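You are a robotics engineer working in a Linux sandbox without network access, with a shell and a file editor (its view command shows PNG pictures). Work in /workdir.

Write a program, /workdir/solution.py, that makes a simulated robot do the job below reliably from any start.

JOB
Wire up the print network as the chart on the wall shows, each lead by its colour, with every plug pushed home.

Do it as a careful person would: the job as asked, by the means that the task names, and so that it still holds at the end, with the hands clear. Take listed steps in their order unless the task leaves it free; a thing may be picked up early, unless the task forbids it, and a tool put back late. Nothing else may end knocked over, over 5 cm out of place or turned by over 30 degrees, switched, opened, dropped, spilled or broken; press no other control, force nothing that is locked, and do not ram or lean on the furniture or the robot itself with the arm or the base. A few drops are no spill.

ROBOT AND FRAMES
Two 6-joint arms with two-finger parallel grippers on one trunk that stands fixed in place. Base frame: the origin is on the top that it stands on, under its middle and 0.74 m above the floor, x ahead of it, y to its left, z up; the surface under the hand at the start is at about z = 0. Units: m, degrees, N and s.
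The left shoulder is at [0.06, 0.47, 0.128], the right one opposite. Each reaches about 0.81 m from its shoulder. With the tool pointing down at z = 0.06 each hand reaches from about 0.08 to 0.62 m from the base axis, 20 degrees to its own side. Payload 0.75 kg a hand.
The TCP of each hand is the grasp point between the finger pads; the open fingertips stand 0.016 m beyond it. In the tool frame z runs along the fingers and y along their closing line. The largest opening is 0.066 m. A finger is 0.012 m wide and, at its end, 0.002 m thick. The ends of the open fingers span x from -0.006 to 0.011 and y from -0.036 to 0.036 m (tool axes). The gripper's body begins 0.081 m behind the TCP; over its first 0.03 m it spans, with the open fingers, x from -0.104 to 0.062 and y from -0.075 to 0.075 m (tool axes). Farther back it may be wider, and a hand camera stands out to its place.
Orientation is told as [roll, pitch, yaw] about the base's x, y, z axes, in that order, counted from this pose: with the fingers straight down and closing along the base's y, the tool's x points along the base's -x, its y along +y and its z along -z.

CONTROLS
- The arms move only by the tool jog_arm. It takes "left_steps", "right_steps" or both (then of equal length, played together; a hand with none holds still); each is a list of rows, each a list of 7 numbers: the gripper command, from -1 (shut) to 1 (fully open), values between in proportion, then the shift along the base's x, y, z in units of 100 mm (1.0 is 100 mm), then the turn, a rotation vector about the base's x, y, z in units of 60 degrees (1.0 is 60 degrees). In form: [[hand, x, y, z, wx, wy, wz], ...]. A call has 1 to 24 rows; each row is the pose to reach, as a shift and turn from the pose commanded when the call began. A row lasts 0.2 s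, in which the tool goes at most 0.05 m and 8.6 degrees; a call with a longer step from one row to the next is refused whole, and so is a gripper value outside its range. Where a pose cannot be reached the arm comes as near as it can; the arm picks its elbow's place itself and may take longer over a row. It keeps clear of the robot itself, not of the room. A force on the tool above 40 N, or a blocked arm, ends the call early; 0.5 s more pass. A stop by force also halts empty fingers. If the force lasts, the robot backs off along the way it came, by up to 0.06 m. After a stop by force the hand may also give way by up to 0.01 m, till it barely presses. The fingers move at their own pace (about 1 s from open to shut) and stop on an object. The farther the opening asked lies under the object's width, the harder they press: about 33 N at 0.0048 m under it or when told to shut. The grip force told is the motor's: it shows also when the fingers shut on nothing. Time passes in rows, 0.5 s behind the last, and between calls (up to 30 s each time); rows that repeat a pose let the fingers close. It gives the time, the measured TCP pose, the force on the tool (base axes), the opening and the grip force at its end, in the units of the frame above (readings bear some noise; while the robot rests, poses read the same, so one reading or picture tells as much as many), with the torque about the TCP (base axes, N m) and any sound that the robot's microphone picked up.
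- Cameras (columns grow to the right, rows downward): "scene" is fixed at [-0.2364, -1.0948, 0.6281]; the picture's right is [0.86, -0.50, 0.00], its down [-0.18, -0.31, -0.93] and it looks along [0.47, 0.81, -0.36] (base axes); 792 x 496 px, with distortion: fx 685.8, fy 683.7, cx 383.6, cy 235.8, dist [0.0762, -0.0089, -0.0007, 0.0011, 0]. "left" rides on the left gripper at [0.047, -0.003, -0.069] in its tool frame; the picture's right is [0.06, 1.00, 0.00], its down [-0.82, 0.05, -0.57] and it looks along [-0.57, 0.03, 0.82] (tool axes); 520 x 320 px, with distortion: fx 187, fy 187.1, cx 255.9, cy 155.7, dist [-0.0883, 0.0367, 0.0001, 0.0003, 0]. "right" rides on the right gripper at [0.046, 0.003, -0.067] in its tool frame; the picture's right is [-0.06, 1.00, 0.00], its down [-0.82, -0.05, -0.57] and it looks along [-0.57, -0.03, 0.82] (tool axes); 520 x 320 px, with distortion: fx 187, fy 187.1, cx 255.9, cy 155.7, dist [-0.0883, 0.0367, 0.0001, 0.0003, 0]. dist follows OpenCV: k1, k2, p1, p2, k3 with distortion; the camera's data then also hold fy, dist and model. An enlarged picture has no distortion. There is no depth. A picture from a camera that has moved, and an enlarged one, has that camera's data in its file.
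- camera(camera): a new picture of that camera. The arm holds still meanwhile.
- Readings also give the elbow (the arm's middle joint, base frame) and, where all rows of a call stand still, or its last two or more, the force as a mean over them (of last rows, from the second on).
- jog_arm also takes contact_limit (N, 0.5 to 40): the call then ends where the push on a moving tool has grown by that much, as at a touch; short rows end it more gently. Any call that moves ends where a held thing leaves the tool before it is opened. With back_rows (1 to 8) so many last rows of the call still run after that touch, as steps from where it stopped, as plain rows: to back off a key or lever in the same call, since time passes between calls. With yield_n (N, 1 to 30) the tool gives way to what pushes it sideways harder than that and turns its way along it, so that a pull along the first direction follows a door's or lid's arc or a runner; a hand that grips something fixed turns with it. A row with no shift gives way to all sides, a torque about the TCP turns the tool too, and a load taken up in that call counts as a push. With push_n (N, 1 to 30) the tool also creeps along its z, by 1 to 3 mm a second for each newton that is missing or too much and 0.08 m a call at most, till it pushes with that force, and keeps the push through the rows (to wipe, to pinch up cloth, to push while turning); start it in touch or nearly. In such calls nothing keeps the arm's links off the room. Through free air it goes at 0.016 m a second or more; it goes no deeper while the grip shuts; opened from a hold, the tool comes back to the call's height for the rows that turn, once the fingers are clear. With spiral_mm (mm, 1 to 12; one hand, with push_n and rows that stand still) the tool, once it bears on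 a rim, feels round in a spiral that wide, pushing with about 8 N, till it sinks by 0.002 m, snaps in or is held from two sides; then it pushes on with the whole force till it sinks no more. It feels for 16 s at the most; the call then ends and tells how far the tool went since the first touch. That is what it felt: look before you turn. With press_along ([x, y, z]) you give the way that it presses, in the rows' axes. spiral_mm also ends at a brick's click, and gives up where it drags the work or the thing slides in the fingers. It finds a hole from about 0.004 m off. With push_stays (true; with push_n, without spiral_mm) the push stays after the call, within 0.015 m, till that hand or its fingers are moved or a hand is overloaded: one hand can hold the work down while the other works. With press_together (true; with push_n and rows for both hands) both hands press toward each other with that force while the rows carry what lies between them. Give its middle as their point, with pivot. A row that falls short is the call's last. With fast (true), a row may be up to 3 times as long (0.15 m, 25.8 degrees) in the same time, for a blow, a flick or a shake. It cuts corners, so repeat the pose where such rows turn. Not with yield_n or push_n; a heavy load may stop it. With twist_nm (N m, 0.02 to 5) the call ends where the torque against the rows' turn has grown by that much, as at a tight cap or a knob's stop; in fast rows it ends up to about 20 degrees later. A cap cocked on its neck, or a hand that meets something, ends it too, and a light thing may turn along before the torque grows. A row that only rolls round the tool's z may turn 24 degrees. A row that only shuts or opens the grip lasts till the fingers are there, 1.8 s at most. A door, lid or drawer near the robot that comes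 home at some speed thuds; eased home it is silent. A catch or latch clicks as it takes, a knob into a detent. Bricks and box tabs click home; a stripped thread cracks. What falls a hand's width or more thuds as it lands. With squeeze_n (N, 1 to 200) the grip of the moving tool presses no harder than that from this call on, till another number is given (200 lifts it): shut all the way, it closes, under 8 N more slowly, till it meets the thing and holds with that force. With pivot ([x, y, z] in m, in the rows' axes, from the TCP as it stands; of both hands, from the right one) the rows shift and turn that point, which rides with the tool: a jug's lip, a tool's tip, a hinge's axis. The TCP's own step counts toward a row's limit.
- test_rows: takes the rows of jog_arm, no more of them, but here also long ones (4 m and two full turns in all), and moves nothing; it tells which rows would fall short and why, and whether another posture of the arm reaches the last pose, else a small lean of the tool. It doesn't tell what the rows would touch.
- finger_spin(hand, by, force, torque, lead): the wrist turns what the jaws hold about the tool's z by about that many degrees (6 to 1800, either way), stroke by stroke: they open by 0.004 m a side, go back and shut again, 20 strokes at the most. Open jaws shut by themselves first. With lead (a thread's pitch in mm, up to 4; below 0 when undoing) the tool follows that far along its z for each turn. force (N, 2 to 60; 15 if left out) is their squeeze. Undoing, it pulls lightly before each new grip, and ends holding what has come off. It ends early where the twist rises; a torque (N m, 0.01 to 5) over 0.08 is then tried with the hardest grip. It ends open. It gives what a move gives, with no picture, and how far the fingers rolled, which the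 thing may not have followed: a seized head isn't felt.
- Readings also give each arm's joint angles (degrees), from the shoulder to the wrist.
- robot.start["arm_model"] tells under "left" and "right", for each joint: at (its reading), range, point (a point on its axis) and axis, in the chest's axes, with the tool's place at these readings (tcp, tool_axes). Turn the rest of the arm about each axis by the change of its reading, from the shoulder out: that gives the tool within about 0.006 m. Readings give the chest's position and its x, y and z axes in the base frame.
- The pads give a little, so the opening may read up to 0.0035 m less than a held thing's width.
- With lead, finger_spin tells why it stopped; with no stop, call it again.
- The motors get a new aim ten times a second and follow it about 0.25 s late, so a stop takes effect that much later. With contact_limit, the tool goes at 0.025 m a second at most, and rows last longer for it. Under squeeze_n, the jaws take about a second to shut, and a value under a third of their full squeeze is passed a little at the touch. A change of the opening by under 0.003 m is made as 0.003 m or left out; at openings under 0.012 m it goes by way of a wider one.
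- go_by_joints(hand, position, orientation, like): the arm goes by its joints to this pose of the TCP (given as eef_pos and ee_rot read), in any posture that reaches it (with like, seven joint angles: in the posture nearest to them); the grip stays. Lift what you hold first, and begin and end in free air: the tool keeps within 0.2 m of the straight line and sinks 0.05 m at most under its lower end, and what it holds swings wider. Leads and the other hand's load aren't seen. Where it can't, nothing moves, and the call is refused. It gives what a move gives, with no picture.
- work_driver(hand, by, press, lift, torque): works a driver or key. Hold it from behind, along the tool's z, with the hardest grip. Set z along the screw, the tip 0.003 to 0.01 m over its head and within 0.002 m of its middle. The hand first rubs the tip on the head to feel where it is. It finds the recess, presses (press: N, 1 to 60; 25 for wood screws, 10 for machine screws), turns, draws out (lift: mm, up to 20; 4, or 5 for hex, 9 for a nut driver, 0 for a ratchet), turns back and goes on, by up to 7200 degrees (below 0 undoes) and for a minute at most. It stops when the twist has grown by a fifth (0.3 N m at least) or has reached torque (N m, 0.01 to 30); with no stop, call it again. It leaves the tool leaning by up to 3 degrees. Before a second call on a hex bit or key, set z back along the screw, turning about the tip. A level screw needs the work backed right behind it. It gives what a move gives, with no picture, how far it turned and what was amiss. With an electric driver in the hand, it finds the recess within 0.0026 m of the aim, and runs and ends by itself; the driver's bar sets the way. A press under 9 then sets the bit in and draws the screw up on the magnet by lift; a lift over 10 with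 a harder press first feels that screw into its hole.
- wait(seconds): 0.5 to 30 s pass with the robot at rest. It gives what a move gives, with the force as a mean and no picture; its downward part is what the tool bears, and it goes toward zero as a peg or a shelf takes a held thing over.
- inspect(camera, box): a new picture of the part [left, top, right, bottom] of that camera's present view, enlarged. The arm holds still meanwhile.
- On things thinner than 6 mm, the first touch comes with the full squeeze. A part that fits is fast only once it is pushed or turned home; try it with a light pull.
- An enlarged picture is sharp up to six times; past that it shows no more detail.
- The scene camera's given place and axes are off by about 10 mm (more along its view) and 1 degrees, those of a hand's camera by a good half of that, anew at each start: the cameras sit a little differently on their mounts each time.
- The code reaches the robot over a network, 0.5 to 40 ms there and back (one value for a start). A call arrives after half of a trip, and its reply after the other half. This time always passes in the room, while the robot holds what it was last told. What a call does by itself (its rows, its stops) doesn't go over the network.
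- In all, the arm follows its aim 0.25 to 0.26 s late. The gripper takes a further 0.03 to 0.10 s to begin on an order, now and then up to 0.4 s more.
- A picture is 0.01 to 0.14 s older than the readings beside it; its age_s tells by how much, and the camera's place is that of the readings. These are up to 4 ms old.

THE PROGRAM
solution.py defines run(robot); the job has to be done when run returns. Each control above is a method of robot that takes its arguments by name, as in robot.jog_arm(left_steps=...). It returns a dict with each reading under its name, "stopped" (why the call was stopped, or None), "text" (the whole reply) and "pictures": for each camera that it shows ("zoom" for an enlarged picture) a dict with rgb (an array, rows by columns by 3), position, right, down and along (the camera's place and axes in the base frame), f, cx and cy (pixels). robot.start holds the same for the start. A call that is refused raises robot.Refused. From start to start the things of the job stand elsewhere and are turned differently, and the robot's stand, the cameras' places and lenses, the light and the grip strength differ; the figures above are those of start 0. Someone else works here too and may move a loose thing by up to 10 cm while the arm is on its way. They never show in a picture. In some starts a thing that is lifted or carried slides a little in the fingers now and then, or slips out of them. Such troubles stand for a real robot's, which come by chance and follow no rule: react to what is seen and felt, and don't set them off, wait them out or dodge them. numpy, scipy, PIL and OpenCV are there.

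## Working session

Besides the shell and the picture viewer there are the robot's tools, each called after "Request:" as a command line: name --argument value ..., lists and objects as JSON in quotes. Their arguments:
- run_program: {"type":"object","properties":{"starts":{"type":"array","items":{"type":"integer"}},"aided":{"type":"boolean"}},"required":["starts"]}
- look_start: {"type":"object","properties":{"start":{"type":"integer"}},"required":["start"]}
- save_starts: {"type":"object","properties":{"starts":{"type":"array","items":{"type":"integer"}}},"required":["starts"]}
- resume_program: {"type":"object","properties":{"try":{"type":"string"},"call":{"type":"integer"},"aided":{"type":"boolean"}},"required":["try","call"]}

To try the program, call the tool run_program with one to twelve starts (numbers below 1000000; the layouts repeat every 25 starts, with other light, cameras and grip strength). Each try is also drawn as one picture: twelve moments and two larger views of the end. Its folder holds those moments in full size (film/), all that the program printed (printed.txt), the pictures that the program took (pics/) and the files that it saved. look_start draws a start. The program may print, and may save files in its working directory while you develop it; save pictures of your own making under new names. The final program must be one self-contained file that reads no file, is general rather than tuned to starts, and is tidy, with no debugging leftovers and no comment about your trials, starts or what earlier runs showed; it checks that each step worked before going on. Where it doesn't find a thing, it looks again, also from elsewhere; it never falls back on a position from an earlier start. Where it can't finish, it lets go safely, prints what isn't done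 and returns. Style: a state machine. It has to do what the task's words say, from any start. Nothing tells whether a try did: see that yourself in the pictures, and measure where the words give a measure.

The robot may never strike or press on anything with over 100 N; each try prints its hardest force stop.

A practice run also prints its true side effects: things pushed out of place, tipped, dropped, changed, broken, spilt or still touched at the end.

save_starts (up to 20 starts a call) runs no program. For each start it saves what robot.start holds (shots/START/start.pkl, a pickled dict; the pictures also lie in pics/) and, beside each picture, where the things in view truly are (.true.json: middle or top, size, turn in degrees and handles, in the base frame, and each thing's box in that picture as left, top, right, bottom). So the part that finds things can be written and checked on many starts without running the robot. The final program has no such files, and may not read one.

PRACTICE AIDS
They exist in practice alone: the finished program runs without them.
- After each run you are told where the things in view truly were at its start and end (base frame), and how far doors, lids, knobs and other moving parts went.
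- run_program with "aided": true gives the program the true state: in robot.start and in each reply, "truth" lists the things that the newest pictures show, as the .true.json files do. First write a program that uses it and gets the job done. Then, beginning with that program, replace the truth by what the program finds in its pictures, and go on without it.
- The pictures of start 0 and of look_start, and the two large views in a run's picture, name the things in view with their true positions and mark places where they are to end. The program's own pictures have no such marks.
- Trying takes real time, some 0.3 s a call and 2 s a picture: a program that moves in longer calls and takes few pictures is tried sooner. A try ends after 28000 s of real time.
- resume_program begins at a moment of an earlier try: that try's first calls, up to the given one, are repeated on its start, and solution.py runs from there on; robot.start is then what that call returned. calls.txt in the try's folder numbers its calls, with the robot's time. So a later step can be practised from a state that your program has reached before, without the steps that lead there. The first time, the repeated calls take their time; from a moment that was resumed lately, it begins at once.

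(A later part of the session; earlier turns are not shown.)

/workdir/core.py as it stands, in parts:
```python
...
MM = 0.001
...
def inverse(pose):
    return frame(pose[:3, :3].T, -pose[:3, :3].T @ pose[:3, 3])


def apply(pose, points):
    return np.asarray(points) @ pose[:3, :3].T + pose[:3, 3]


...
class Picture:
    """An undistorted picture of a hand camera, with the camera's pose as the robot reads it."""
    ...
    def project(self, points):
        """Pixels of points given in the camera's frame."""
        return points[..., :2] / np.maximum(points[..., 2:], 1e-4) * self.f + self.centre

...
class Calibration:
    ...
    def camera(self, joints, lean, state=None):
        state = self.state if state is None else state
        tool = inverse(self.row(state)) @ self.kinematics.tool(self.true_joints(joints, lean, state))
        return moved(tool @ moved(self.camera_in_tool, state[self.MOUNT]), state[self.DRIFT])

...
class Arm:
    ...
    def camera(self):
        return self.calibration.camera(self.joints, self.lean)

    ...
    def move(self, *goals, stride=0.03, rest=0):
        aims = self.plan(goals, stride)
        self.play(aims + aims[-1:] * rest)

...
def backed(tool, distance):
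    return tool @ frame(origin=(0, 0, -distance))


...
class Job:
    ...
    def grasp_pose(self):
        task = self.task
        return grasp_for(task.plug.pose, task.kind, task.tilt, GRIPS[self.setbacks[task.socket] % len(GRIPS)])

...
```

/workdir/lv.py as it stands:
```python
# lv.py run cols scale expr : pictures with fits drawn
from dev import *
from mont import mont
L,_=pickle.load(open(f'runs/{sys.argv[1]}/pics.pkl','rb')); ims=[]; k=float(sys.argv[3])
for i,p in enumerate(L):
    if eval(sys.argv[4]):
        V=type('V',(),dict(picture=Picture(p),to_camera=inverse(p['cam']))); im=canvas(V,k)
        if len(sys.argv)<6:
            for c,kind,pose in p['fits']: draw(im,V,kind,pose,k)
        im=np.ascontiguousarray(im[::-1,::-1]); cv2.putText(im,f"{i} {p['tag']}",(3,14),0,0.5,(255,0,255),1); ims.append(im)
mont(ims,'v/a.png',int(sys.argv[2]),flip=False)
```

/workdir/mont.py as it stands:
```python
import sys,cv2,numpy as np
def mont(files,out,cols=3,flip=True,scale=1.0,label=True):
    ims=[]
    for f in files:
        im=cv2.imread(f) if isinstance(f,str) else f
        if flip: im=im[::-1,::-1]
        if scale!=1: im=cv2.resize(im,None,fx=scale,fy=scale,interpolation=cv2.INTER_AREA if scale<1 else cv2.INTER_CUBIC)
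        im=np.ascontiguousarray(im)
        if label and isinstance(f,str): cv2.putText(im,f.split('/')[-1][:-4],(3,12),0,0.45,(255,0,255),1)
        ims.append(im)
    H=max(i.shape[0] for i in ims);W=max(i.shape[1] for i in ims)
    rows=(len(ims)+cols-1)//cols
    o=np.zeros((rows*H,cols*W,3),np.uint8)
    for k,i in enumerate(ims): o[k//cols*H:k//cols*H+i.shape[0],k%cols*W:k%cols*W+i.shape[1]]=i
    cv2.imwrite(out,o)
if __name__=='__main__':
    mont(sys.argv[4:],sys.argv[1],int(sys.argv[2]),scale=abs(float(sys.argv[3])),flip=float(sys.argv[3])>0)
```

```bash
cd /workdir && cat src/50_arm.py
```

```text
# ---------------------------------------------------------------------------------------------
# The arms
# ---------------------------------------------------------------------------------------------

JOINTS = [0, 1, 3, 4, 5, 6]                                     # the reading at index 2 never moves
STIFFNESS = np.array([70, 230, 260, 50, 90, 10.0])              # N m per radian
FULL_GAP = 66 * MM
MOST_GIVE = 56 * MM                                             # any farther off its aim, an arm is stopped
SIDE_LIMIT = 0.525                                              # in the row's frame; the side wall is just beyond


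class Kinematics:
    def __init__(self, model, chest):
        self.zero = np.radians(model["at"])[JOINTS]
        self.limits = np.radians(model["range"])[JOINTS]
        self.points = np.array(model["point"])[JOINTS] + chest
        self.axes = unit(np.array(model["axis"], float)[JOINTS])
        self.cross = np.array([np.cross(np.eye(3), axis) for axis in self.axes])
        axes = Rotation.from_matrix(np.transpose(model["tool_axes"])).as_matrix()
        self.rest = frame(axes, np.add(model["tcp"], chest))

    def chain(self, joints):
        """The tool's pose, its Jacobian, and the places of the joints."""
        angles = (joints - self.zero)[:, None, None]
        turns = np.eye(3) + np.sin(angles) * self.cross + (1 - np.cos(angles)) * self.cross @ self.cross
        pose, points, axes = np.eye(4), np.empty((6, 3)), np.empty((6, 3))
        for i, rotation in enumerate(turns):
            points[i], axes[i] = apply(pose, self.points[i]), pose[:3, :3] @ self.axes[i]
            pose = pose @ frame(rotation, self.points[i] - rotation @ self.points[i])
        pose = pose @ self.rest
        return pose, np.vstack([np.cross(axes, pose[:3, 3] - points).T, axes.T]), points

    def tool(self, joints):
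        return self.chain(joints)[0]

    def upper_arm_corners(self, joints):
        """The two corners behind the elbow, which swing outward when the arm leans back."""
        across = turn(self.axes[0] * (joints[0] - self.zero[0])) @ self.axes[1]
        back = np.cross([0, 0, 1], across) * (0.025 - 0.3 * np.sin(joints[1]))
        return self.points[0] + back + np.outer([0.05, -0.05], across)

    def friction(self, joints):
        """How far each joint trails its aim. The shoulder's share grows with the arm's reach."""
        places = self.chain(joints)[2]
        reach = np.linalg.norm(places[4, :2] - places[0, :2])
        return np.array([0.12, 1.65 * reach, 0.33, 0.1, 0.13, 0.09]) * DEG

    def solve(self, goal, joints):
        """The joints next to the given ones that bring the tool to the goal, or None."""
        for _ in range(40):
            pose, jacobian, _ = self.chain(joints)
            error = between(pose, goal)
            if np.abs(error).max() < 1e-6:
                return joints
            step = np.linalg.solve(jacobian.T @ jacobian + 1e-7 * np.eye(6), jacobian.T @ error)
            joints = joints + step * min(1, 0.3 / np.abs(step).max())
        return None


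class Calibration:
    """A Kalman filter for where a hand truly is in the row's frame, given the motors' readings."""

    ROW, OFFSETS, BACKLASH, MOUNT, DRIFT = slice(0, 3), slice(3, 9), slice(9, 15), slice(15, 21), slice(21, 27)
    DRIFT_SPREAD = spread(0.7, 0.2)

    def __init__(self, kinematics, tool_in_camera):
        self.kinematics = kinematics
        self.tool_in_camera, self.camera_in_tool = tool_in_camera, inverse(tool_in_camera)
        self.state = np.zeros(27)
        self.state[self.ROW] = 0.48, 0.06, 0
        self.covariance = block_diag(
            np.diag([0.06, 0.06, 2 * DEG]) ** 2, np.diag(np.array([0.5, 1, 1, 2.5, 2.5, 2.5]) * DEG) ** 2,
            np.diag(np.array([0.1, 0.05, 0.05, 0.2, 0.1, 0.15]) * DEG) ** 2, spread(0.7, 0.3),
            self.DRIFT_SPREAD)

    def row(self, state=None):
        x, y, yaw = (self.state if state is None else state)[self.ROW]
        return frame(turn([0, 0, yaw]), [x, y, 0])

    def true_joints(self, joints, lean, state):
        return joints + state[self.OFFSETS] - state[self.BACKLASH] * lean

    def camera(self, joints, lean, state=None):
        state = self.state if state is None else state
        tool = inverse(self.row(state)) @ self.kinematics.tool(self.true_joints(joints, lean, state))
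        return moved(tool @ moved(self.camera_in_tool, state[self.MOUNT]), state[self.DRIFT])

    def joints_for(self, tool, joints, lean):
        """The readings at which the tool truly has this pose, or None if it can't."""
        state = self.state
        camera = moved(tool @ inverse(self.tool_in_camera), -state[self.DRIFT])
        goal = self.row() @ camera @ inverse(moved(self.camera_in_tool, state[self.MOUNT]))
        start = self.true_joints(joints, lean, state)
        solved = self.kinematics.solve(goal, start)
        return None if solved is None else joints + solved - start

    def travelled(self, distance):
        kept = np.exp(-distance / 0.15)
        self.state[self.DRIFT] *= kept
        self.covariance[self.DRIFT] *= kept
        self.covariance[:, self.DRIFT] *= kept
        self.covariance[self.DRIFT, self.DRIFT] += self.DRIFT_SPREAD * (1 - kept ** 2)

    def predict(self, joints, lean):
        """The camera's pose, its covariance, and its Jacobian with regard to the state."""
        camera = self.camera(joints, lean)
        jacobian = np.column_stack([between(camera, self.camera(joints, lean, self.state + nudge))
                                    for nudge in 1e-5 * np.eye(len(self.state))]) / 1e-5
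        return camera, jacobian @ self.covariance @ jacobian.T, jacobian

    def correct(self, joints, lean, seen, information, doubt):
        """Takes in the camera's pose as fitted to a picture, with the prediction as its prior."""
        information = np.linalg.solve(np.eye(6) + information @ doubt, information)
        for _ in range(3):
            camera, covariance, jacobian = self.predict(joints, lean)
            shared = self.covariance @ jacobian.T
            self.state += shared @ np.linalg.solve(covariance, between(camera, seen))
        self.covariance -= shared @ np.linalg.solve(np.eye(6) + information @ covariance, information) @ shared.T
        self.covariance = (self.covariance + self.covariance.T) / 2


def hand_points(gap):
    """Points on the outside of a hand in tool axes; the first four are the fingertips."""
    half = gap / 2 / MM
    side = np.array([[7.4, half, 16], [-2.9, half, 16], [-11, half + 2, -7], [-20, half + 5, -35],
                     [-22, half + 42, -70], [18, half + 42, -55], [-30, 62, -90], [62, 30, -85],
                     [-66, 21, -95], [-102, 21, -96], [-111, 21, -117]])
    return np.stack([side, side * [1, -1, 1]], axis=1).reshape(-1, 3) * MM


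def finger_distance(tool, gap, points):
    """About how far the nearest of the points is from the wedge that the two fingers span."""
    x, y, z = apply(inverse(tool), points).T
    back = np.maximum(16 * MM - z, 0)
    beyond = [z - 16 * MM, np.abs(y) - gap / 2 - 0.62 * back, -3 * MM - back / 3 - x, x - 7.5 * MM - back / 6]
    return np.max(beyond, axis=0).min()


def device_distance(points):
    """How far each point (row frame) is from the nearest device."""
    middles = np.array([-device.middle for device in DEVICES]) * MM
    sizes = np.array([[device.width / 2, device.top] for device in DEVICES]) * MM
    beyond = np.stack(np.broadcast_arrays(-points[:, :1], np.abs(points[:, 1:2] - middles) - sizes[:, 0],
                                          points[:, 2:] - sizes[:, 1]), axis=-1)
    return (np.linalg.norm(np.maximum(beyond, 0), axis=-1) + np.minimum(beyond.max(axis=-1), 0)).min(axis=1)


class Setback(Exception):
    """A step did not work out."""


class Unreachable(Setback):
    """The arm has no safe way to a pose."""


class Arm:
    """Moves one hand to poses in the row's frame, making up for the friction in its joints."""

    def __init__(self, robot, hand):
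        self.robot, self.hand = robot, hand
        self.side = 1 if hand == "left" else -1
        self.heard = set()
        self.kinematics = Kinematics(robot.start["arm_model"][hand], robot.start["chest position"])
        self.take_in(robot.start)
        self.aim = self.joints
        self.opening = FULL_GAP
        whole = Picture(robot.start["pictures"][hand])
        self.lens = whole.f, whole.centre, whole.size
        self.stated_mount = inverse(whole.read_pose) @ self.read_pose
        self.calibration = Calibration(self.kinematics, self.stated_mount)
        self.home_joints = self.joints

    def take_in(self, reply):
        self.reply = reply
        self.listen(reply)
        self.read_pose = frame(tool_axes(self.reading("ee_rot")), self.reading("eef_pos"))
        coarse = np.radians(self.reading("joint angles"))[JOINTS]
        fine = self.kinematics.solve(self.read_pose, coarse)
        self.joints = coarse if fine is None or np.abs(fine - coarse).max() > DEG else fine
        self.friction = self.kinematics.friction(self.joints)

    def listen(self, reply):
        """Notes the snap of a plug that goes home and the pop of one that comes out."""
        lines = [line for line in reply.get("text", "").splitlines() if line.startswith("heard")]
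        self.heard |= {sound for sound in ("snap", "pop") for line in lines if sound in line}

    def reading(self, name):
        return np.array(self.reply[f"{self.hand}_{name}"])

    @property
    def gap(self):
        return float(self.reading("finger_gap"))

    @property
    def lean(self):
        """For each joint, from -1 to 1: the side on which friction holds it off its aim."""
        return np.clip((self.aim - self.joints) / self.friction, -1, 1)

    @property
    def camera(self):
        return self.calibration.camera(self.joints, self.lean)

    @property
    def tool(self):
        return self.camera @ self.calibration.tool_in_camera

    def ease(self, tool, joints, opening):
        """1 for a posture well clear of the joints' limits and of the room, below 0 for a bad one."""
        limits = self.kinematics.limits
        points = apply(tool, hand_points(opening))
        upper_arm = apply(inverse(self.calibration.row()), self.kinematics.upper_arm_corners(joints))
        return min(1, (joints[2] - 14 * DEG) / (25 * DEG), (joints[4] - 7 * DEG) / (15 * DEG),
                   np.min(np.minimum(joints - limits[:, 0], limits[:, 1] - joints)) / (8 * DEG) - 0.2,
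                   (SIDE_LIMIT - max(points[:, 1].max(), upper_arm[:, 1].max())) / 0.015,
                   device_distance(points[6:]).min() / 0.012 - 0.3, points[6:, 2].min() / 0.012 - 0.5)

    def posture(self, tool):
        return self.calibration.joints_for(tool, self.home_joints, np.zeros(6))

    def ease_at(self, tool, opening=None):
        joints = self.posture(tool)
        return -9 if joints is None else self.ease(tool, joints, self.opening if opening is None else opening)

    def first_reachable(self, *poses):
        return next((pose for pose in poses if self.ease_at(pose) > 0.1), poses[-1])

    def viewpoint(self, target, distance, below, tilts, yaws=(0, 20, -20, 40, -40)):
        """A pose from which the target shows `below` degrees under the picture's middle, or None."""
        in_tool = apply(inverse(self.calibration.tool_in_camera),
                        distance * np.array([0, -np.sin(below * DEG), np.cos(below * DEG)]))
        for yaw in yaws:
            for tilt in tilts:
                axes = tilted(tilt, -yaw * self.side)
                pose = frame(axes, target - axes @ in_tool)
                if self.ease_at(pose, FULL_GAP) > 0.5:
                    return pose
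        return None

    def plan(self, goals, stride=0.03):
        """The joints' aims, row by row, for straight moves through the goals."""
        pose, joints, lean, aims = self.tool, self.joints, self.lean, []
        least = min(-0.1, self.ease(pose, joints, self.opening) - 0.3)
        for goal in goals:
            step = between(pose, goal)
            count = int(max(np.linalg.norm(step[:3]) / stride, np.linalg.norm(step[3:]) / (5 * DEG))) + 1
            for k in range(1, count + 1):
                tool = moved(pose, step * k / count)
                ahead = self.calibration.joints_for(tool, joints, lean)
                if ahead is None or self.ease(tool, ahead, self.opening) < least:
                    raise Unreachable("no straight way")
                joints, lean = ahead, np.clip(lean + (ahead - joints) / (0.03 * DEG), -1, 1)
                aims.append(joints + lean * self.kinematics.friction(joints))
            pose = goal
        return aims

    def plan_by_joints(self, postures):
        """The joints' aims for a move through the postures that keeps clear of table and devices."""
        path, aims = [self.joints], []
        for posture in postures:
            way = posture - path[-1]
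            for joints in np.linspace(path[-1], posture, int(np.abs(way).max() / (4 * DEG)) + 2)[1:]:
                path.append(joints)
                aims.append(joints + np.sign(way) * self.kinematics.friction(joints))
        tools = [self.calibration.camera(joints, 0) @ self.calibration.tool_in_camera for joints in path]
        room = np.array([[self.ease(tool, joints, self.opening) / 30, tool[2, 3], device_distance(tool[None, :3, 3])[0]]
                         for tool, joints in zip(tools, path)])
        if (room.min(axis=0) < np.min([room[0], room[-1], [0, 0.1, 0.07]], axis=0) - 0.01).any():
            raise Unreachable("no clear way")
        return aims

    def play(self, aims, touching=False, **options):
        """Takes the joints' aims through the given ones. Only a move in touch may be stopped early."""
        rows = []
        for before, after in zip([self.aim, *aims], aims):
            step = between(self.kinematics.tool(before), self.kinematics.tool(after))
            count = int(max(np.linalg.norm(step[:3]) / 0.045, np.linalg.norm(step[3:]) / (8 * DEG))) + 1
            rows += list(np.linspace(before, after, count + 1)[1:])
        for first in range(0, len(rows), 24):
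            origin, read_before = self.kinematics.tool(self.aim), self.read_pose
            part, lean = rows[first:first + 24], self.lean
            for step in np.diff([self.aim, *part], axis=0):
                lean = np.clip(lean + step / self.friction, -1, 1)
            steps = [[2 * self.opening / FULL_GAP - 1,
                      *(between(origin, self.kinematics.tool(aim)) / ([0.1] * 3 + [60 * DEG] * 3)).tolist()]
                     for aim in part]
            self.take_in(self.robot.jog_arm(**{f"{self.hand}_steps": steps}, **options))
            step = between(read_before, self.read_pose)
            self.calibration.travelled(np.linalg.norm(step[:3]) + 0.2 * np.linalg.norm(step[3:]) + MM)
            stopped = self.reply["stopped"]
            self.aim = self.joints if stopped else part[-1]
            if stopped and touching:
                return stopped
            if stopped:
                raise Setback(stopped)
            if not touching:
                self.aim = self.joints + lean * self.friction
        return None

    def move(self, *goals, stride=0.03, rest=0):
        aims = self.plan(goals, stride)
        self.play(aims + aims[-1:] * rest)

    def travel(self, goal, opening=None):
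        """Goes to a pose in free air: straight if it can, else by the joints."""
        self.opening = self.opening if opening is None else opening
        end = self.posture(goal)
        if end is None or self.ease(goal, end, self.opening) < -0.1:
            raise Unreachable("out of reach")
        for planner, way in ((self.plan, [goal]), (self.plan_by_joints, [end]),
                             (self.plan_by_joints, [self.home_joints, end])):
            with suppress(Unreachable):
                aims = planner(way)
                return self.play(aims + aims[-1:])
        raise Unreachable("no way there")

    def grip(self, opening):
        self.opening = opening
        self.play([self.aim])

    def relax(self):
        """Takes the load off a tool that is in touch."""
        self.play([self.joints], touching=True)

    def jacobian_at(self, point):
        """The Jacobian, in the row's axes, of the tool's pose about a point given in the tool's frame."""
        jacobian = np.kron(np.eye(2), self.calibration.row()[:3, :3].T) @ self.kinematics.chain(self.joints)[1]
        jacobian[:3] += np.cross(jacobian[3:].T, self.tool[:3, :3] @ point).T
        return jacobian

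    def edge_forward(self, goal, tip):
        """One small step toward the goal that lines up a tip (tool frame) across the row's x.

        Shoulder and elbow keep their direction, since turning back costs them millimetres.
        """
        jacobian = self.jacobian_at(tip)
        error = np.r_[apply(goal, tip) - apply(self.tool, tip), between(self.tool, goal)[3:]]
        weights = 1 / np.array([1.2 * MM, 0.2 * MM, 0.2 * MM, 0.7 * DEG, 0.7 * DEG, 0.7 * DEG])
        forward = np.linalg.lstsq(jacobian, np.eye(6)[0])[0] * [0, 1, 1, 0, 0, 0]
        bounds = np.where(forward > 0, 0, -np.inf), np.where(forward < 0, 0, np.inf)
        step = lsq_linear(jacobian * weights[:, None], error * weights, bounds).x
        lean = np.clip(self.lean + step / (0.03 * DEG), -1, 1)
        self.play([self.joints + step + lean * self.friction])

    def feel_for_hole(self, radius):
        """Presses lightly along the row's x and feels round. Returns whether the tool sank in."""
        stopped = self.play([self.aim] * 2, touching=True, push_n=6, spiral_mm=radius,
                            press_along=self.calibration.row()[:3, 0].tolist())
        if not stopped:     # a stop at a touch is what sets the commanded pose back on the tool
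            forward = np.linalg.lstsq(self.jacobian_at(np.zeros(3)), np.eye(6)[0])[0]
            self.play([self.aim + forward * way for way in np.arange(4, 17, 4) * MM], touching=True, contact_limit=1)
        return "sank" in (stopped or "")

    def press(self, goal, tip, force):
        """Aims the tool so that, held at the goal, its tip presses along the row's x with this force."""
        joints = self.calibration.joints_for(goal, self.joints, self.lean)
        if joints is None:
            raise Unreachable("out of reach")
        jacobian = self.jacobian_at(tip)[:3]
        give = jacobian[0] * force / STIFFNESS
        give *= min(1, MOST_GIVE / np.linalg.norm(jacobian @ give))
        self.play(list(np.linspace(self.aim, joints + give, 4)[1:]), touching=True)

    def picture(self, target, width):
        """An enlarged picture, so many of the camera's pixels wide, around a point in the row's frame."""
        f, centre, size = self.lens
        point = apply(inverse(self.camera), target)
        half = size * width / size[0] / 2
        middle = np.clip(centre + f * point[:2] / point[2], half, size - half)
        reply = self.robot.inspect(camera=self.hand, box=np.r_[middle - half, middle + half].round(1).tolist())
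        self.listen(reply)
        return Picture(reply["pictures"]["zoom"])

    def look(self, target, width, ignored=(), watched=()):
        """Takes a picture, corrects the calibration by the fronts in it, and returns it as a view.

        `ignored` and `watched` are convex things that hide the fronts; the view keeps the watched ones.
        """
        picture, calibration = self.picture(target, width), self.calibration
        prior, covariance, _ = calibration.predict(self.joints, self.lean)
        hidden = finger_mask(picture, self.gap, calibration.tool_in_camera)
        cover(hidden, picture, inverse(prior), ignored)
        covered = cover(hidden.copy(), picture, inverse(prior), watched)
        seen, information, matched = FRONTS.locate(picture, prior, covariance, covered)
        surprise = between(prior, seen) @ np.linalg.solve(covariance, between(prior, seen))
        located = len(matched) > 50 and surprise < 60
        if located:
            first = covariance[0, 0] > 0.02 ** 2
            calibration.correct(self.joints, self.lean, seen, information, spread(3, 1) if first else spread(0.15, 0.08))
        return View(picture, self.camera, hidden, len(matched) * located)
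```

```bash
cd /workdir && cat src/40_plugs.py; sed -n 312,334p src/70_job.py
```

```text
# ---------------------------------------------------------------------------------------------
# Plugs. A plug's frame: the middle of its body, x toward its nose, z up when it is upright.
# ---------------------------------------------------------------------------------------------

HUES = {"red": (-2, 11, 0.45), "orange": (25, 10, 0.45), "yellow": (48, 11, 0.45),     # hue, its spread,
        "green": (124, 30, 0.32), "blue": (216, 25, 0.42)}                              # least saturation
COLOURS = (*HUES, "black", "grey")
BODY = 32 * MM
CORD_LENGTH = 0.36


def rounded_box(size, radius, middle=(0, 0, 0)):
    angles = np.linspace(0, np.pi / 2, 4)
    corner = np.array([[np.cos(a) * np.cos(b), np.sin(a) * np.cos(b), np.sin(b)]
                       for a in angles for b in angles[:-1]] + [[0, 0, 1]])
    signs = grid([-1, 1], [-1, 1], [-1, 1])[:, None]
    return ((signs * (np.divide(size, 2) - radius + radius * corner)).reshape(-1, 3) + middle) * MM


def turned_part(*profile):
    return np.vstack([np.c_[np.full(24, x), circle(0, 0, 2 * radius, 24)] for x, radius in profile]) * MM


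@dataclass(frozen=True)
class Shape:
    width: float
    height: float
    nose_length: float
    body: np.ndarray
    nose: np.ndarray

    @property
    def tip(self):
        return np.array([BODY / 2 + self.nose_length, 0, 0])

    def looks(self, colour):
        """The sets of parts that may show in a lead's colour. In the shade, the metal nose is dark too."""
        return [(self.body, BOOT), (self.body, BOOT, self.nose)][:1 + (colour in ("black", "shaded grey"))]

    def hulls(self, pose):
        """Two convex solids that enclose a plug at this pose, with a little to spare."""
        return [apply(pose, np.vstack([self.body, end]) * [1.05, 1.2, 1.2]) for end in (self.nose, BOOT)]


BOOT = turned_part((-16, 4.5), (-31, 2.85))
CORD = turned_part((-29.5, 3.6), (-45, 3.6))
SPINE = grid(np.arange(-28, 14, 4), [0], [0]) * MM
SHAPES = {
    "lan": Shape(14.6 * MM, 14 * MM, 14 * MM, rounded_box((32, 14.6, 14), 1.7),
                 rounded_box((14, 11.7, 8), 0.1, (23, 0, 0))),
    "usb": Shape(16 * MM, 12 * MM, 8 * MM, rounded_box((32, 16, 12), 1.7),
                 rounded_box((8, 12, 4.5), 0.1, (20, 0, 0))),
    "dc": Shape(14 * MM, 14 * MM, 9.5 * MM, turned_part((16, 6.1), (15.7, 6.7), (15.1, 7), (-13.1, 7), (-16, 5)),
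                turned_part((16, 2.75), (25.5, 2.75))),
}


@dataclass(eq=False)
class Plug:
    """A plug as it was last seen, and how clearly."""
    pose: np.ndarray
    score: float


def separation(plug, other):
    """The least distance between the axes of two plugs."""
    return np.linalg.norm(apply(plug, SPINE)[:, None] - apply(other, SPINE), axis=2).min()


def cord_course(plug, other):
    """About where the cord runs between two plugs of one lead, as points on the table."""
    share = np.linspace(0, 1, 50)[:, None]

    def course(depth):
        a, b, d, c = (apply(pose, [-31 * MM - back, 0, 0])[:2] for pose in (plug, other) for back in (0, depth))
        return a * (1 - share) ** 3 + 3 * share * (1 - share) * (b * (1 - share) + c * share) + d * share ** 3

    return min(map(course, np.arange(0.03, 0.3, 0.015)),
               key=lambda points: abs(np.linalg.norm(np.diff(points, axis=0), axis=1).sum() - CORD_LENGTH))


def distance_to_grip(points, plug):
    """How near the points on the table come to the stretch over which the fingers take a plug."""
    return np.linalg.norm(points[:, None] - apply(plug, SPINE[1:-2])[:, :2], axis=2).min()


def silhouette(picture, pose, parts, covers, spacing):
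    """Points (camera frame) on the outline of convex parts, and their outward normals in the picture.

    Points that fall inside another part or inside one of the covers are left out.
    """
    hulls = []
    for part in (*parts, *covers):
        points = apply(pose, part)
        pixels = picture.project(points)
        ring = cv2.convexHull(pixels.astype(np.float32), returnPoints=False)[:, 0]
        ring = np.r_[ring, ring[0]]
        edges = np.diff(pixels[ring], axis=0)
        hulls.append((points[ring], pixels[ring[:-1]], edges, unit(edges[:, ::-1] * [1, -1])))
    step = spacing * picture.f / max(pose[2, 3], 0.02)
    all_points, all_normals = [], []
    for index, (corners, _, edges, normals) in enumerate(hulls[:len(parts)]):
        run = np.r_[0, np.cumsum(np.linalg.norm(edges, axis=1))]
        places = np.arange(0, run[-1], max(step, run[-1] / 300))
        points = np.column_stack([np.interp(places, run, axis) for axis in corners.T])
        pixels, free = picture.project(points), np.ones(len(points), bool)
        for _, starts, _, outward in hulls[:index] + hulls[index + 1:]:
            free &= np.max(pixels @ outward.T - np.sum(starts * outward, axis=1), axis=1) > 0.3 * step
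        all_points.append(points[free])
        all_normals.append(normals[np.searchsorted(run, places[free], "right") - 1])
    return np.vstack(all_points), np.vstack(all_normals)


class View:
    """A picture, the pose in the row's frame from which it was taken, and its colours."""

    def __init__(self, picture, camera, hidden, landmarks=0):
        self.picture, self.camera, self.to_camera = picture, camera, inverse(camera)
        self.hidden, self.landmarks = hidden, landmarks
        pixels = np.dstack(np.meshgrid(*map(np.arange, picture.size)))
        rays = np.dstack([(pixels - picture.centre) / picture.f, np.ones_like(picture.grey)]) @ camera[:3, :3].T
        ground = camera[:3, 3] + rays * camera[2, 3] / np.maximum(-rays[..., 2:], 1e-3)
        self.table = (ground[..., 0] < 0) & (np.abs(ground[..., 1] + 0.04) < 0.54) & (hidden < 0.5)
        self.relative = blurred(picture.rgb, 0.8) / self.table_colour()
        self.tone = blurred(np.sqrt(picture.rgb), 0.9)
        self.maps = {}

    def table_colour(self):
        """The colour that the bare table has, or would have, at each pixel."""
        small = cv2.resize(self.picture.rgb, None, fx=0.2, fy=0.2, interpolation=cv2.INTER_AREA)
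        size, level = small.shape[1::-1], small.mean(axis=2)
        bare = cv2.resize(np.float32(self.table), size, interpolation=cv2.INTER_AREA) > 0.9
        bare &= np.ptp(small, axis=2) < 0.35 * level
        if bare.sum() < 20:
            return np.full(3, np.percentile(level, 95), np.float32)
        bare &= level > 0.6 * np.percentile(level[bare], 80)
        sigma = np.clip(0.004 * self.picture.f / self.camera[2, 3], 4, 14)
        tint, level = small / (level[..., None] + 1), level[..., None]

        def local(values, where, alike):
            mean = usual = np.median(values[where], axis=0)
            for _ in range(3):
                weight = np.float32(where & alike(values / mean))
                mean = (blurred(values * weight[..., None], sigma).reshape(values.shape) + 0.01 * usual) \
                    / (blurred(weight, sigma)[..., None] + 0.01)
            return mean

        unclipped = bare & (small.max(axis=2) < 249)
        colour = local(level, bare, lambda ratio: ratio[..., 0] > 0.93) \
            * local(tint, unclipped if unclipped.sum() > 20 else bare, lambda ratio: np.ptp(ratio, axis=2) < 0.045)
        return cv2.resize(colour, tuple(self.picture.size))

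    def likeness(self, colour):
        """From 0 to 1 at each pixel: how much it looks like a lead of this colour."""
        if colour not in self.maps:
            red, green, blue = np.moveaxis(self.relative, 2, 0)
            level = self.relative.mean(axis=2)
            saturation = np.ptp(self.relative, axis=2) / (self.relative.max(axis=2) + 0.1)
            if colour in HUES:
                hue, width, full = HUES[colour]
                off = (np.arctan2(1.732 * (green - blue), 2 * red - green - blue) / DEG - hue + 180) % 360 - 180
                likeness = ramp(saturation, 0.12, full) * ramp(np.abs(off), 1.4 * width, 0.8 * width)
            elif colour == "black":
                likeness = ramp(level, 0.6, 0.4) * ramp(saturation, 0.3, 0.18)
            elif colour == "shaded grey":       # between the fingers its tint fades, but no other lead is near
                likeness = np.maximum(self.likeness("grey"),
                                      self.table * ramp(level, 0.75, 0.55) * ramp(saturation, 0.24, 0.16))
            else:
                tint = blurred((blue - (red + green) / 2) / (level + 0.1), 0.8)
                likeness = ramp(tint, 0.012, 0.048) * ramp(level, 0.3, 0.42) * ramp(level, 1.02, 0.95) \
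                    * ramp(saturation, 0.24, 0.16)
            self.maps[colour] = np.float32(likeness)
        return self.maps[colour]

    def shows(self, points):
        """Which of the points (row frame) are in the picture and not behind the fingers."""
        points = apply(self.to_camera, points)
        pixels = self.picture.project(points)
        return self.picture.contains(pixels) & (points[:, 2] > 0) & (sample(self.hidden, pixels[None])[0] < 0.5)

    def clutter(self, points):
        """From 0 to 1: how much of any lead shows at these points (row frame) over the table."""
        leads = np.max([self.likeness(colour) for colour in COLOURS], axis=0) * self.table
        return sample(leads, self.picture.project(apply(self.to_camera, points))[None]).mean()

    def covered(self, colour, pose):
        """The share of a plug's top that does not show in the plug's colour."""
        top = apply(self.to_camera @ pose, grid(np.arange(-13, 9), [-3, 0, 3], [6]) * MM)
        return 1 - sample(self.likeness(colour), self.picture.project(top)[None]).mean()

    def shows_plug(self, pose):
        return self.shows(apply(pose, grid([-36, -16, 0, 10], [-4, 4], [0]) * MM)).all()

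    def match(self, colour, kind, pose, shifts=np.zeros((1, 3))):
        """How well a plug at this pose, moved by each of the shifts, matches the colours: up to 1."""
        return np.max([self.match_parts(colour, parts, self.to_camera @ pose, shifts @ self.camera[:3, :3])
                       for parts in SHAPES[kind].looks(colour)], axis=0)

    def match_parts(self, colour, parts, pose, shifts):
        points, normals = silhouette(self.picture, pose, parts, (CORD,), 3 * MM)
        pixels = self.picture.project(points[None] + shifts[:, None])
        across = normals * max(1.8, 1.6 * MM * self.picture.f / max(pose[2, 3], 0.02))
        likeness = self.likeness(colour)
        known = self.picture.contains(pixels) * (1 - sample(self.hidden, pixels + across))
        contrast = (sample(likeness, pixels - across) - sample(likeness, pixels + across)) * known
        spine = apply(pose, SPINE)
        filled = sample(likeness, self.picture.project(spine[None] + shifts[:, None])).mean(axis=1)
        return contrast.sum(axis=1) / np.maximum(known.sum(axis=1), 0.6 * len(points)) * (0.4 + 0.6 * filled)

    def best_match(self, colour, kind, poses, shifts):
        scores = np.array([self.match(colour, kind, pose, shifts) for pose in poses])
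        row, column = np.unravel_index(np.argmax(scores), scores.shape)
        return shifted(poses[row], shifts[column]), scores[row, column]

    def refine(self, colour, kind, pose, prior, covariance):
        """Fits a plug's outline to the edges. The covariance is in the axes of the prior pose."""
        pose, prior = self.to_camera @ pose, self.to_camera @ prior
        fits = [self.refine_parts(colour, parts, pose, prior, in_axes(covariance, prior[:3, :3]))
                for parts in SHAPES[kind].looks(colour)]
        return self.camera @ max(fits, key=lambda fit: fit[1])[0]

    def refine_parts(self, colour, parts, pose, prior, covariance):
        picture = self.picture
        per_mm = picture.f * MM / max(pose[2, 3], 0.02)
        for reach in (1.8, 1.2, 0.8, 0.5):
            points, normals = silhouette(picture, pose, parts, (CORD,), MM * max(1, 1.5 / per_mm))
            pixels, window = picture.project(points), reach * per_mm + 1
            steps = np.arange(-int(window) - 2, int(window) + 3)
            lines = pixels[:, None] + steps[:, None] * normals[:, None]
            edge = np.linalg.norm(np.gradient(sample(self.tone, lines), axis=1), axis=2)
            aside = normals[:, None] * max(2, 0.7 * per_mm)
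            leaving = sample(self.likeness(colour), lines - aside) - sample(self.likeness(colour), lines + aside)
            offsets, strength = best_offsets(np.minimum(edge, 1.5) * (0.25 + np.maximum(leaving, 0)) + 0.05 * edge,
                                             window)
            noise = max(0.7, 0.25 * per_mm)
            weights = ramp(strength, 0.04, 0.25) * picture.contains(pixels) / noise ** 2
            pose, _, fit = edge_step(picture, pose, points, normals, offsets, weights, prior, covariance,
                                     max(window, 1.5 * noise))
        strain = between(prior, pose) @ np.linalg.solve(covariance, between(prior, pose))
        return pose, np.mean(fit * weights) * noise ** 2 - strain / 200

    def trailing_cord(self, colour, pose):
        """From 0 to 1: how much it looks as if a cord left the back of a plug at this pose."""
        bends, lengths = np.meshgrid(np.arange(-48, 49, 6) * DEG, np.arange(3, 31, 3), indexing="ij")
        points = np.dstack([-31 - lengths * np.cos(bends), lengths * np.sin(bends), -lengths / 8]) * MM
        pixels = self.picture.project(apply(self.to_camera @ pose, points))
        along = np.where(self.picture.contains(pixels), sample(self.likeness(colour), pixels), 0.5)
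        return min(1, 1.3 * along.mean(axis=1).max())

    def plug_score(self, colour, kind, pose):
        return self.match(colour, kind, pose)[0] * (0.65 + 0.35 * self.trailing_cord(colour, pose))

    def loose_plugs(self, colour, kind, least=0.35):
        """The plugs of a colour that lie on the table, the clearest first."""
        shape, cell = SHAPES[kind], 2 * MM
        origin = np.array([0, 0.52, shape.height / 2])
        flat, seen = self.picture.on_plane(self.likeness(colour) * self.table, self.to_camera, origin,
                                           [0, -cell, 0], [-cell, 0, 0], (560, 200))
        thick, found = blurred(flat * seen, 2.2), []
        for _ in range(8):
            _, peak, _, (column, row) = cv2.minMaxLoc(thick)
            if peak < 0.42:
                break
            cv2.circle(thick, (column, row), 9, 0, -1)
            place = origin - np.array([row, column, 0]) * cell
            if any(np.linalg.norm(place - plug.pose[:3, 3]) < 0.02 and plug.score > 0.7 for plug in found):
                continue
            shifts = grid(*[np.arange(-12, 13, 2)] * 2, [0]) * MM
            guesses = [self.best_match(colour, kind, [frame(turn([0, 0, yaw]), place)], shifts)
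                       for yaw in np.arange(-180, 180, 15) * DEG]
            pose, score = max(guesses, key=lambda guess: guess[1] * (2 + self.trailing_cord(colour, guess[0])))
            if score < 0.7 * least:
                continue
            poses = [moved(pose, np.array([0, 0, 0, 0, 0, yaw])) for yaw in np.arange(-9, 10, 3) * DEG]
            pose, _ = self.best_match(colour, kind, poses, grid(*[np.arange(-2, 3)] * 2, [0]) * MM)
            pose = self.refine(colour, kind, pose, pose, spread(np.array([3, 3, 0.6]), np.array([1.5, 2, 6])))
            score = self.plug_score(colour, kind, pose)
            if score > least and self.shows_plug(pose):
                found.append(Plug(pose, score))
        distinct = []
        for plug in sorted(found, key=lambda plug: -plug.score):
            if all(separation(plug.pose, other.pose) > 9 * MM for other in distinct):
                distinct.append(plug)
        return distinct
        pairs = []
        for colour, plugs in self.loose.items():
            sockets, plugs = self.open_sockets(colour), sorted(plugs, key=lambda plug: -plug.pose[1, 3])
            if len(plugs) == 1:
                sockets.sort(key=lambda socket: abs(socket.y - plugs[0].pose[1, 3]))
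            pairs += zip(plugs, sockets)
        pairs = [(plug, socket) for socket, plug in self.proud.items()] + sorted(pairs, key=lambda pair: self.cost(*pair))
        return [(plug, socket) for plug, socket in pairs if self.setbacks[socket] < MOST_SETBACKS]

    # States

    def choose(self):
        if len(self.calibrated) < 2:
            return self.calibrate
        if not self.wiring:
            return self.read_chart
        for arm in (self.left, self.right):
            if "pop" in arm.heard and self.seated - self.checked:
                return self.check
            arm.heard.clear()
        for plug, socket in self.pairs():
            self.task = self.task_for(plug, socket)
            if self.task is not None:
```

```bash
cd /workdir && python3 lv.py 032_start12 3 0.8 'i in (68,69,79,84,86,87,94,95,96)' && cat src/30_row.py | head -70; ls runs/032_start12/film
```

```text
# ---------------------------------------------------------------------------------------------
# The row of devices. Its frame: x into the fronts, y to the left, z up from the table.
# ---------------------------------------------------------------------------------------------

@dataclass(frozen=True)
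class Device:
    name: str
    middle: float       # mm to the right of the gateway's middle
    width: float
    height: float
    ink: int            # 1 for light lettering, -1 for dark
    vents_show: bool
    title_size: float
    sockets: tuple      # label, kind, mm to the right of the device's middle
    lid: float = 0

    @property
    def top(self):
        return self.height + self.lid


DEVICES = (
    Device("DISK", -337, 46, 120, 1, False, 9.45, (("USB", "usb", 0),)),
    Device("COMPUTER", -234, 120, 84, 1, True, 9.45, (("USB", "usb", -30), ("LAN", "lan", 30))),
    Device("MODEM", -129, 50, 150, -1, True, 0, (("OUT", "lan", 0),)),
    Device("GATEWAY", 0, 168, 84, 1, True, 9.45,
           (("WAN", "lan", -54), ("LAN 1", "lan", 0), ("LAN 2", "lan", 54))),
    Device("PRINT SERVER", 173, 138, 84, -1, True, 9.45,
           (("LAN", "lan", -46), ("USB", "usb", 0), ("DC IN", "dc", 46))),
    Device("LABEL PRINTER", 317, 110, 125, 1, False, 8.07,
           (("USB", "usb", -26), ("DC IN", "dc", 26)), lid=18),
    Device("POWER", 437, 90, 84, -1, True, 9.45, (("DC A", "dc", -23), ("DC B", "dc", 23))),
)
SOCKET_HEIGHT = 45
SOCKET_MOUTH = {"usb": (13.2, 5.65), "lan": (13.0, 9.05), "dc": (6.55, 6.55)}
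SOCKET_RIM = 0.72


@dataclass(frozen=True)
class Socket:
    name: str
    kind: str
    y: float

    @property
    def pose(self):
        return frame(origin=(0, self.y, SOCKET_HEIGHT * MM))


SOCKETS = tuple(Socket(f"{device.name} {label}", kind, -(device.middle + offset) * MM)
                for device in DEVICES for label, kind, offset in device.sockets)


def rectangle(x, y, width, height):
    return np.array([[-1, -1], [1, -1], [1, 1], [-1, 1]]) * [width / 2, height / 2] + [x, y]


def circle(x, y, diameter, corners=16):
    angles = np.arange(corners) * 2 * np.pi / corners
    return np.c_[np.cos(angles), np.sin(angles)] * diameter / 2 + [x, y]


def lettering(text, middle, baseline, size):
    """The text's letters, each a list of outlines: the outer one first, then its holes."""
    letters, pen = [], 0
    for index, letter in enumerate(text):
        advance, outlines = GLYPHS[letter]
        if outlines:
00_0s.png
01_26s.png
02_67s.png
03_94s.png
04_123s.png
05_158s.png
06_236s.png
07_292s.png
08_366s.png
09_462s.png
10_654s.png
11_758s.png
```

View /workdir/v/a.png

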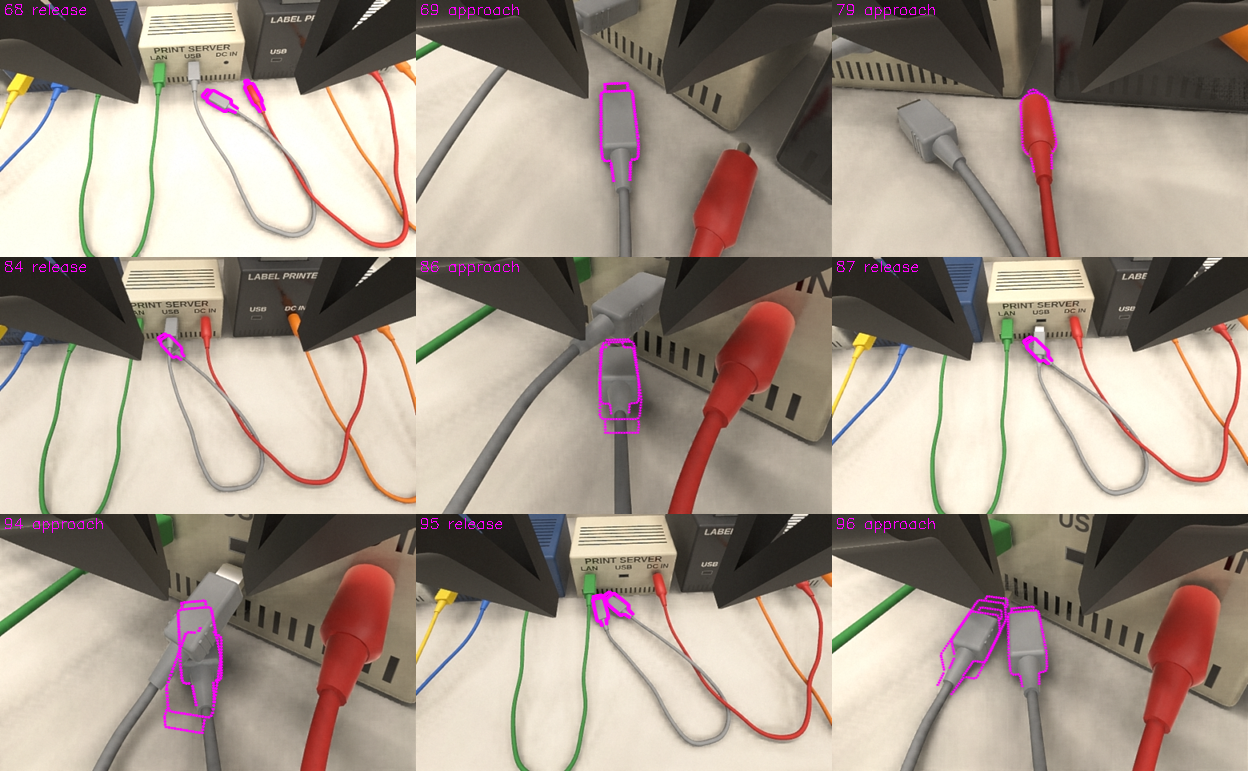

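```bash
cd /workdir && cat > x1.py <<'E'
import cv2
R=job.right.robot; arm=job.right
arm.move(backed(job.grasp_pose(),40*MM),stride=0.015,rest=1)
r=R.camera(camera='scene'); p=r['pictures']['scene']
cv2.imwrite('/workdir/v/s0.png',p['rgb'][:,:,::-1])
P=Picture(p); pt=P.project(apply(inverse(P.read_pose),arm.read_pose[:3,3]+[0,0,0.08])[None])[0]
r=R.inspect(camera='scene',box=[pt[0]-110,pt[1]-70,pt[0]+110,pt[1]+70]); cv2.imwrite('/workdir/v/s1.png',r['pictures']['zoom']['rgb'][:,:,::-1])
E
echo '{"resume":["032_start12",326],"exec":"x1.py"}' > cfg.json
```

```text
(no output)
```

Request:
resume_program --try "032_start12" --call 326

```text
start 12: the program ran to its end; ended at 496 s after 3 calls; force stops 0; side effects: none; picture: runs/033_start12/film.png
truly, at the start (base frame, m): black usb lead middle [0.252, 0.425, 0.003]; black usb plug middle [0.369, 0.44, 0.006], turned -96.0 degrees; black usb plug middle [0.363, 0.386, 0.006], turned -96.0 degrees; blue network lead middle [0.249, 0.312, 0.003]; blue network plug middle [0.369, 0.322, 0.007], turned -98.0 degrees; blue network plug middle [0.361, 0.268, 0.007], turned -98.0 degrees; yellow network lead middle [0.192, 0.182, 0.003]; yellow network plug middle [0.311, 0.175, 0.007], turned -105.0 degrees; yellow network plug middle [0.301, 0.143, 0.007], turned -96.0 degrees; green network lead middle [0.257, 0.093, 0.003]; green network plug middle [0.371, 0.062, 0.007], turned -121.0 degrees; green network plug middle [0.348, 0.013, 0.007], turned -118.0 degrees; grey usb lead middle [0.259, -0.072, 0.004]; grey usb plug middle [0.382, -0.052, 0.006], turned -92.0 degrees; grey usb plug middle [0.366, -0.098, 0.006], turned -89.0 degrees; red power lead middle [0.222, -0.137, 0.004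]
truly, at the end (base frame, m): black usb lead middle [0.286, 0.399, 0.025]; black usb plug middle [0.399, 0.434, 0.046], turned -90.0 degrees; black usb plug middle [0.398, 0.361, 0.047], turned -90.0 degrees; blue network lead middle [0.297, 0.198, 0.027]; blue network plug middle [0.401, 0.301, 0.045], turned -90.0 degrees; blue network plug middle [0.401, 0.097, 0.046], turned -90.0 degrees; yellow network lead middle [0.287, 0.189, 0.022]; yellow network plug middle [0.401, 0.226, 0.045], turned -90.0 degrees; yellow network plug middle [0.401, 0.151, 0.045], turned -90.0 degrees; green network lead middle [0.287, 0.005, 0.023]; green network plug middle [0.401, 0.043, 0.046], turned -90.0 degrees; green network plug middle [0.401, -0.03, 0.045], turned -90.0 degrees; grey usb lead middle [0.294, -0.141, 0.014]; grey usb plug middle [0.4, -0.076, 0.046], turned -90.0 degrees; grey usb plug middle [0.38, -0.111, 0.006], turned -39.0 degrees; red power lead middle [0.283, -0.245, 0.015]
```

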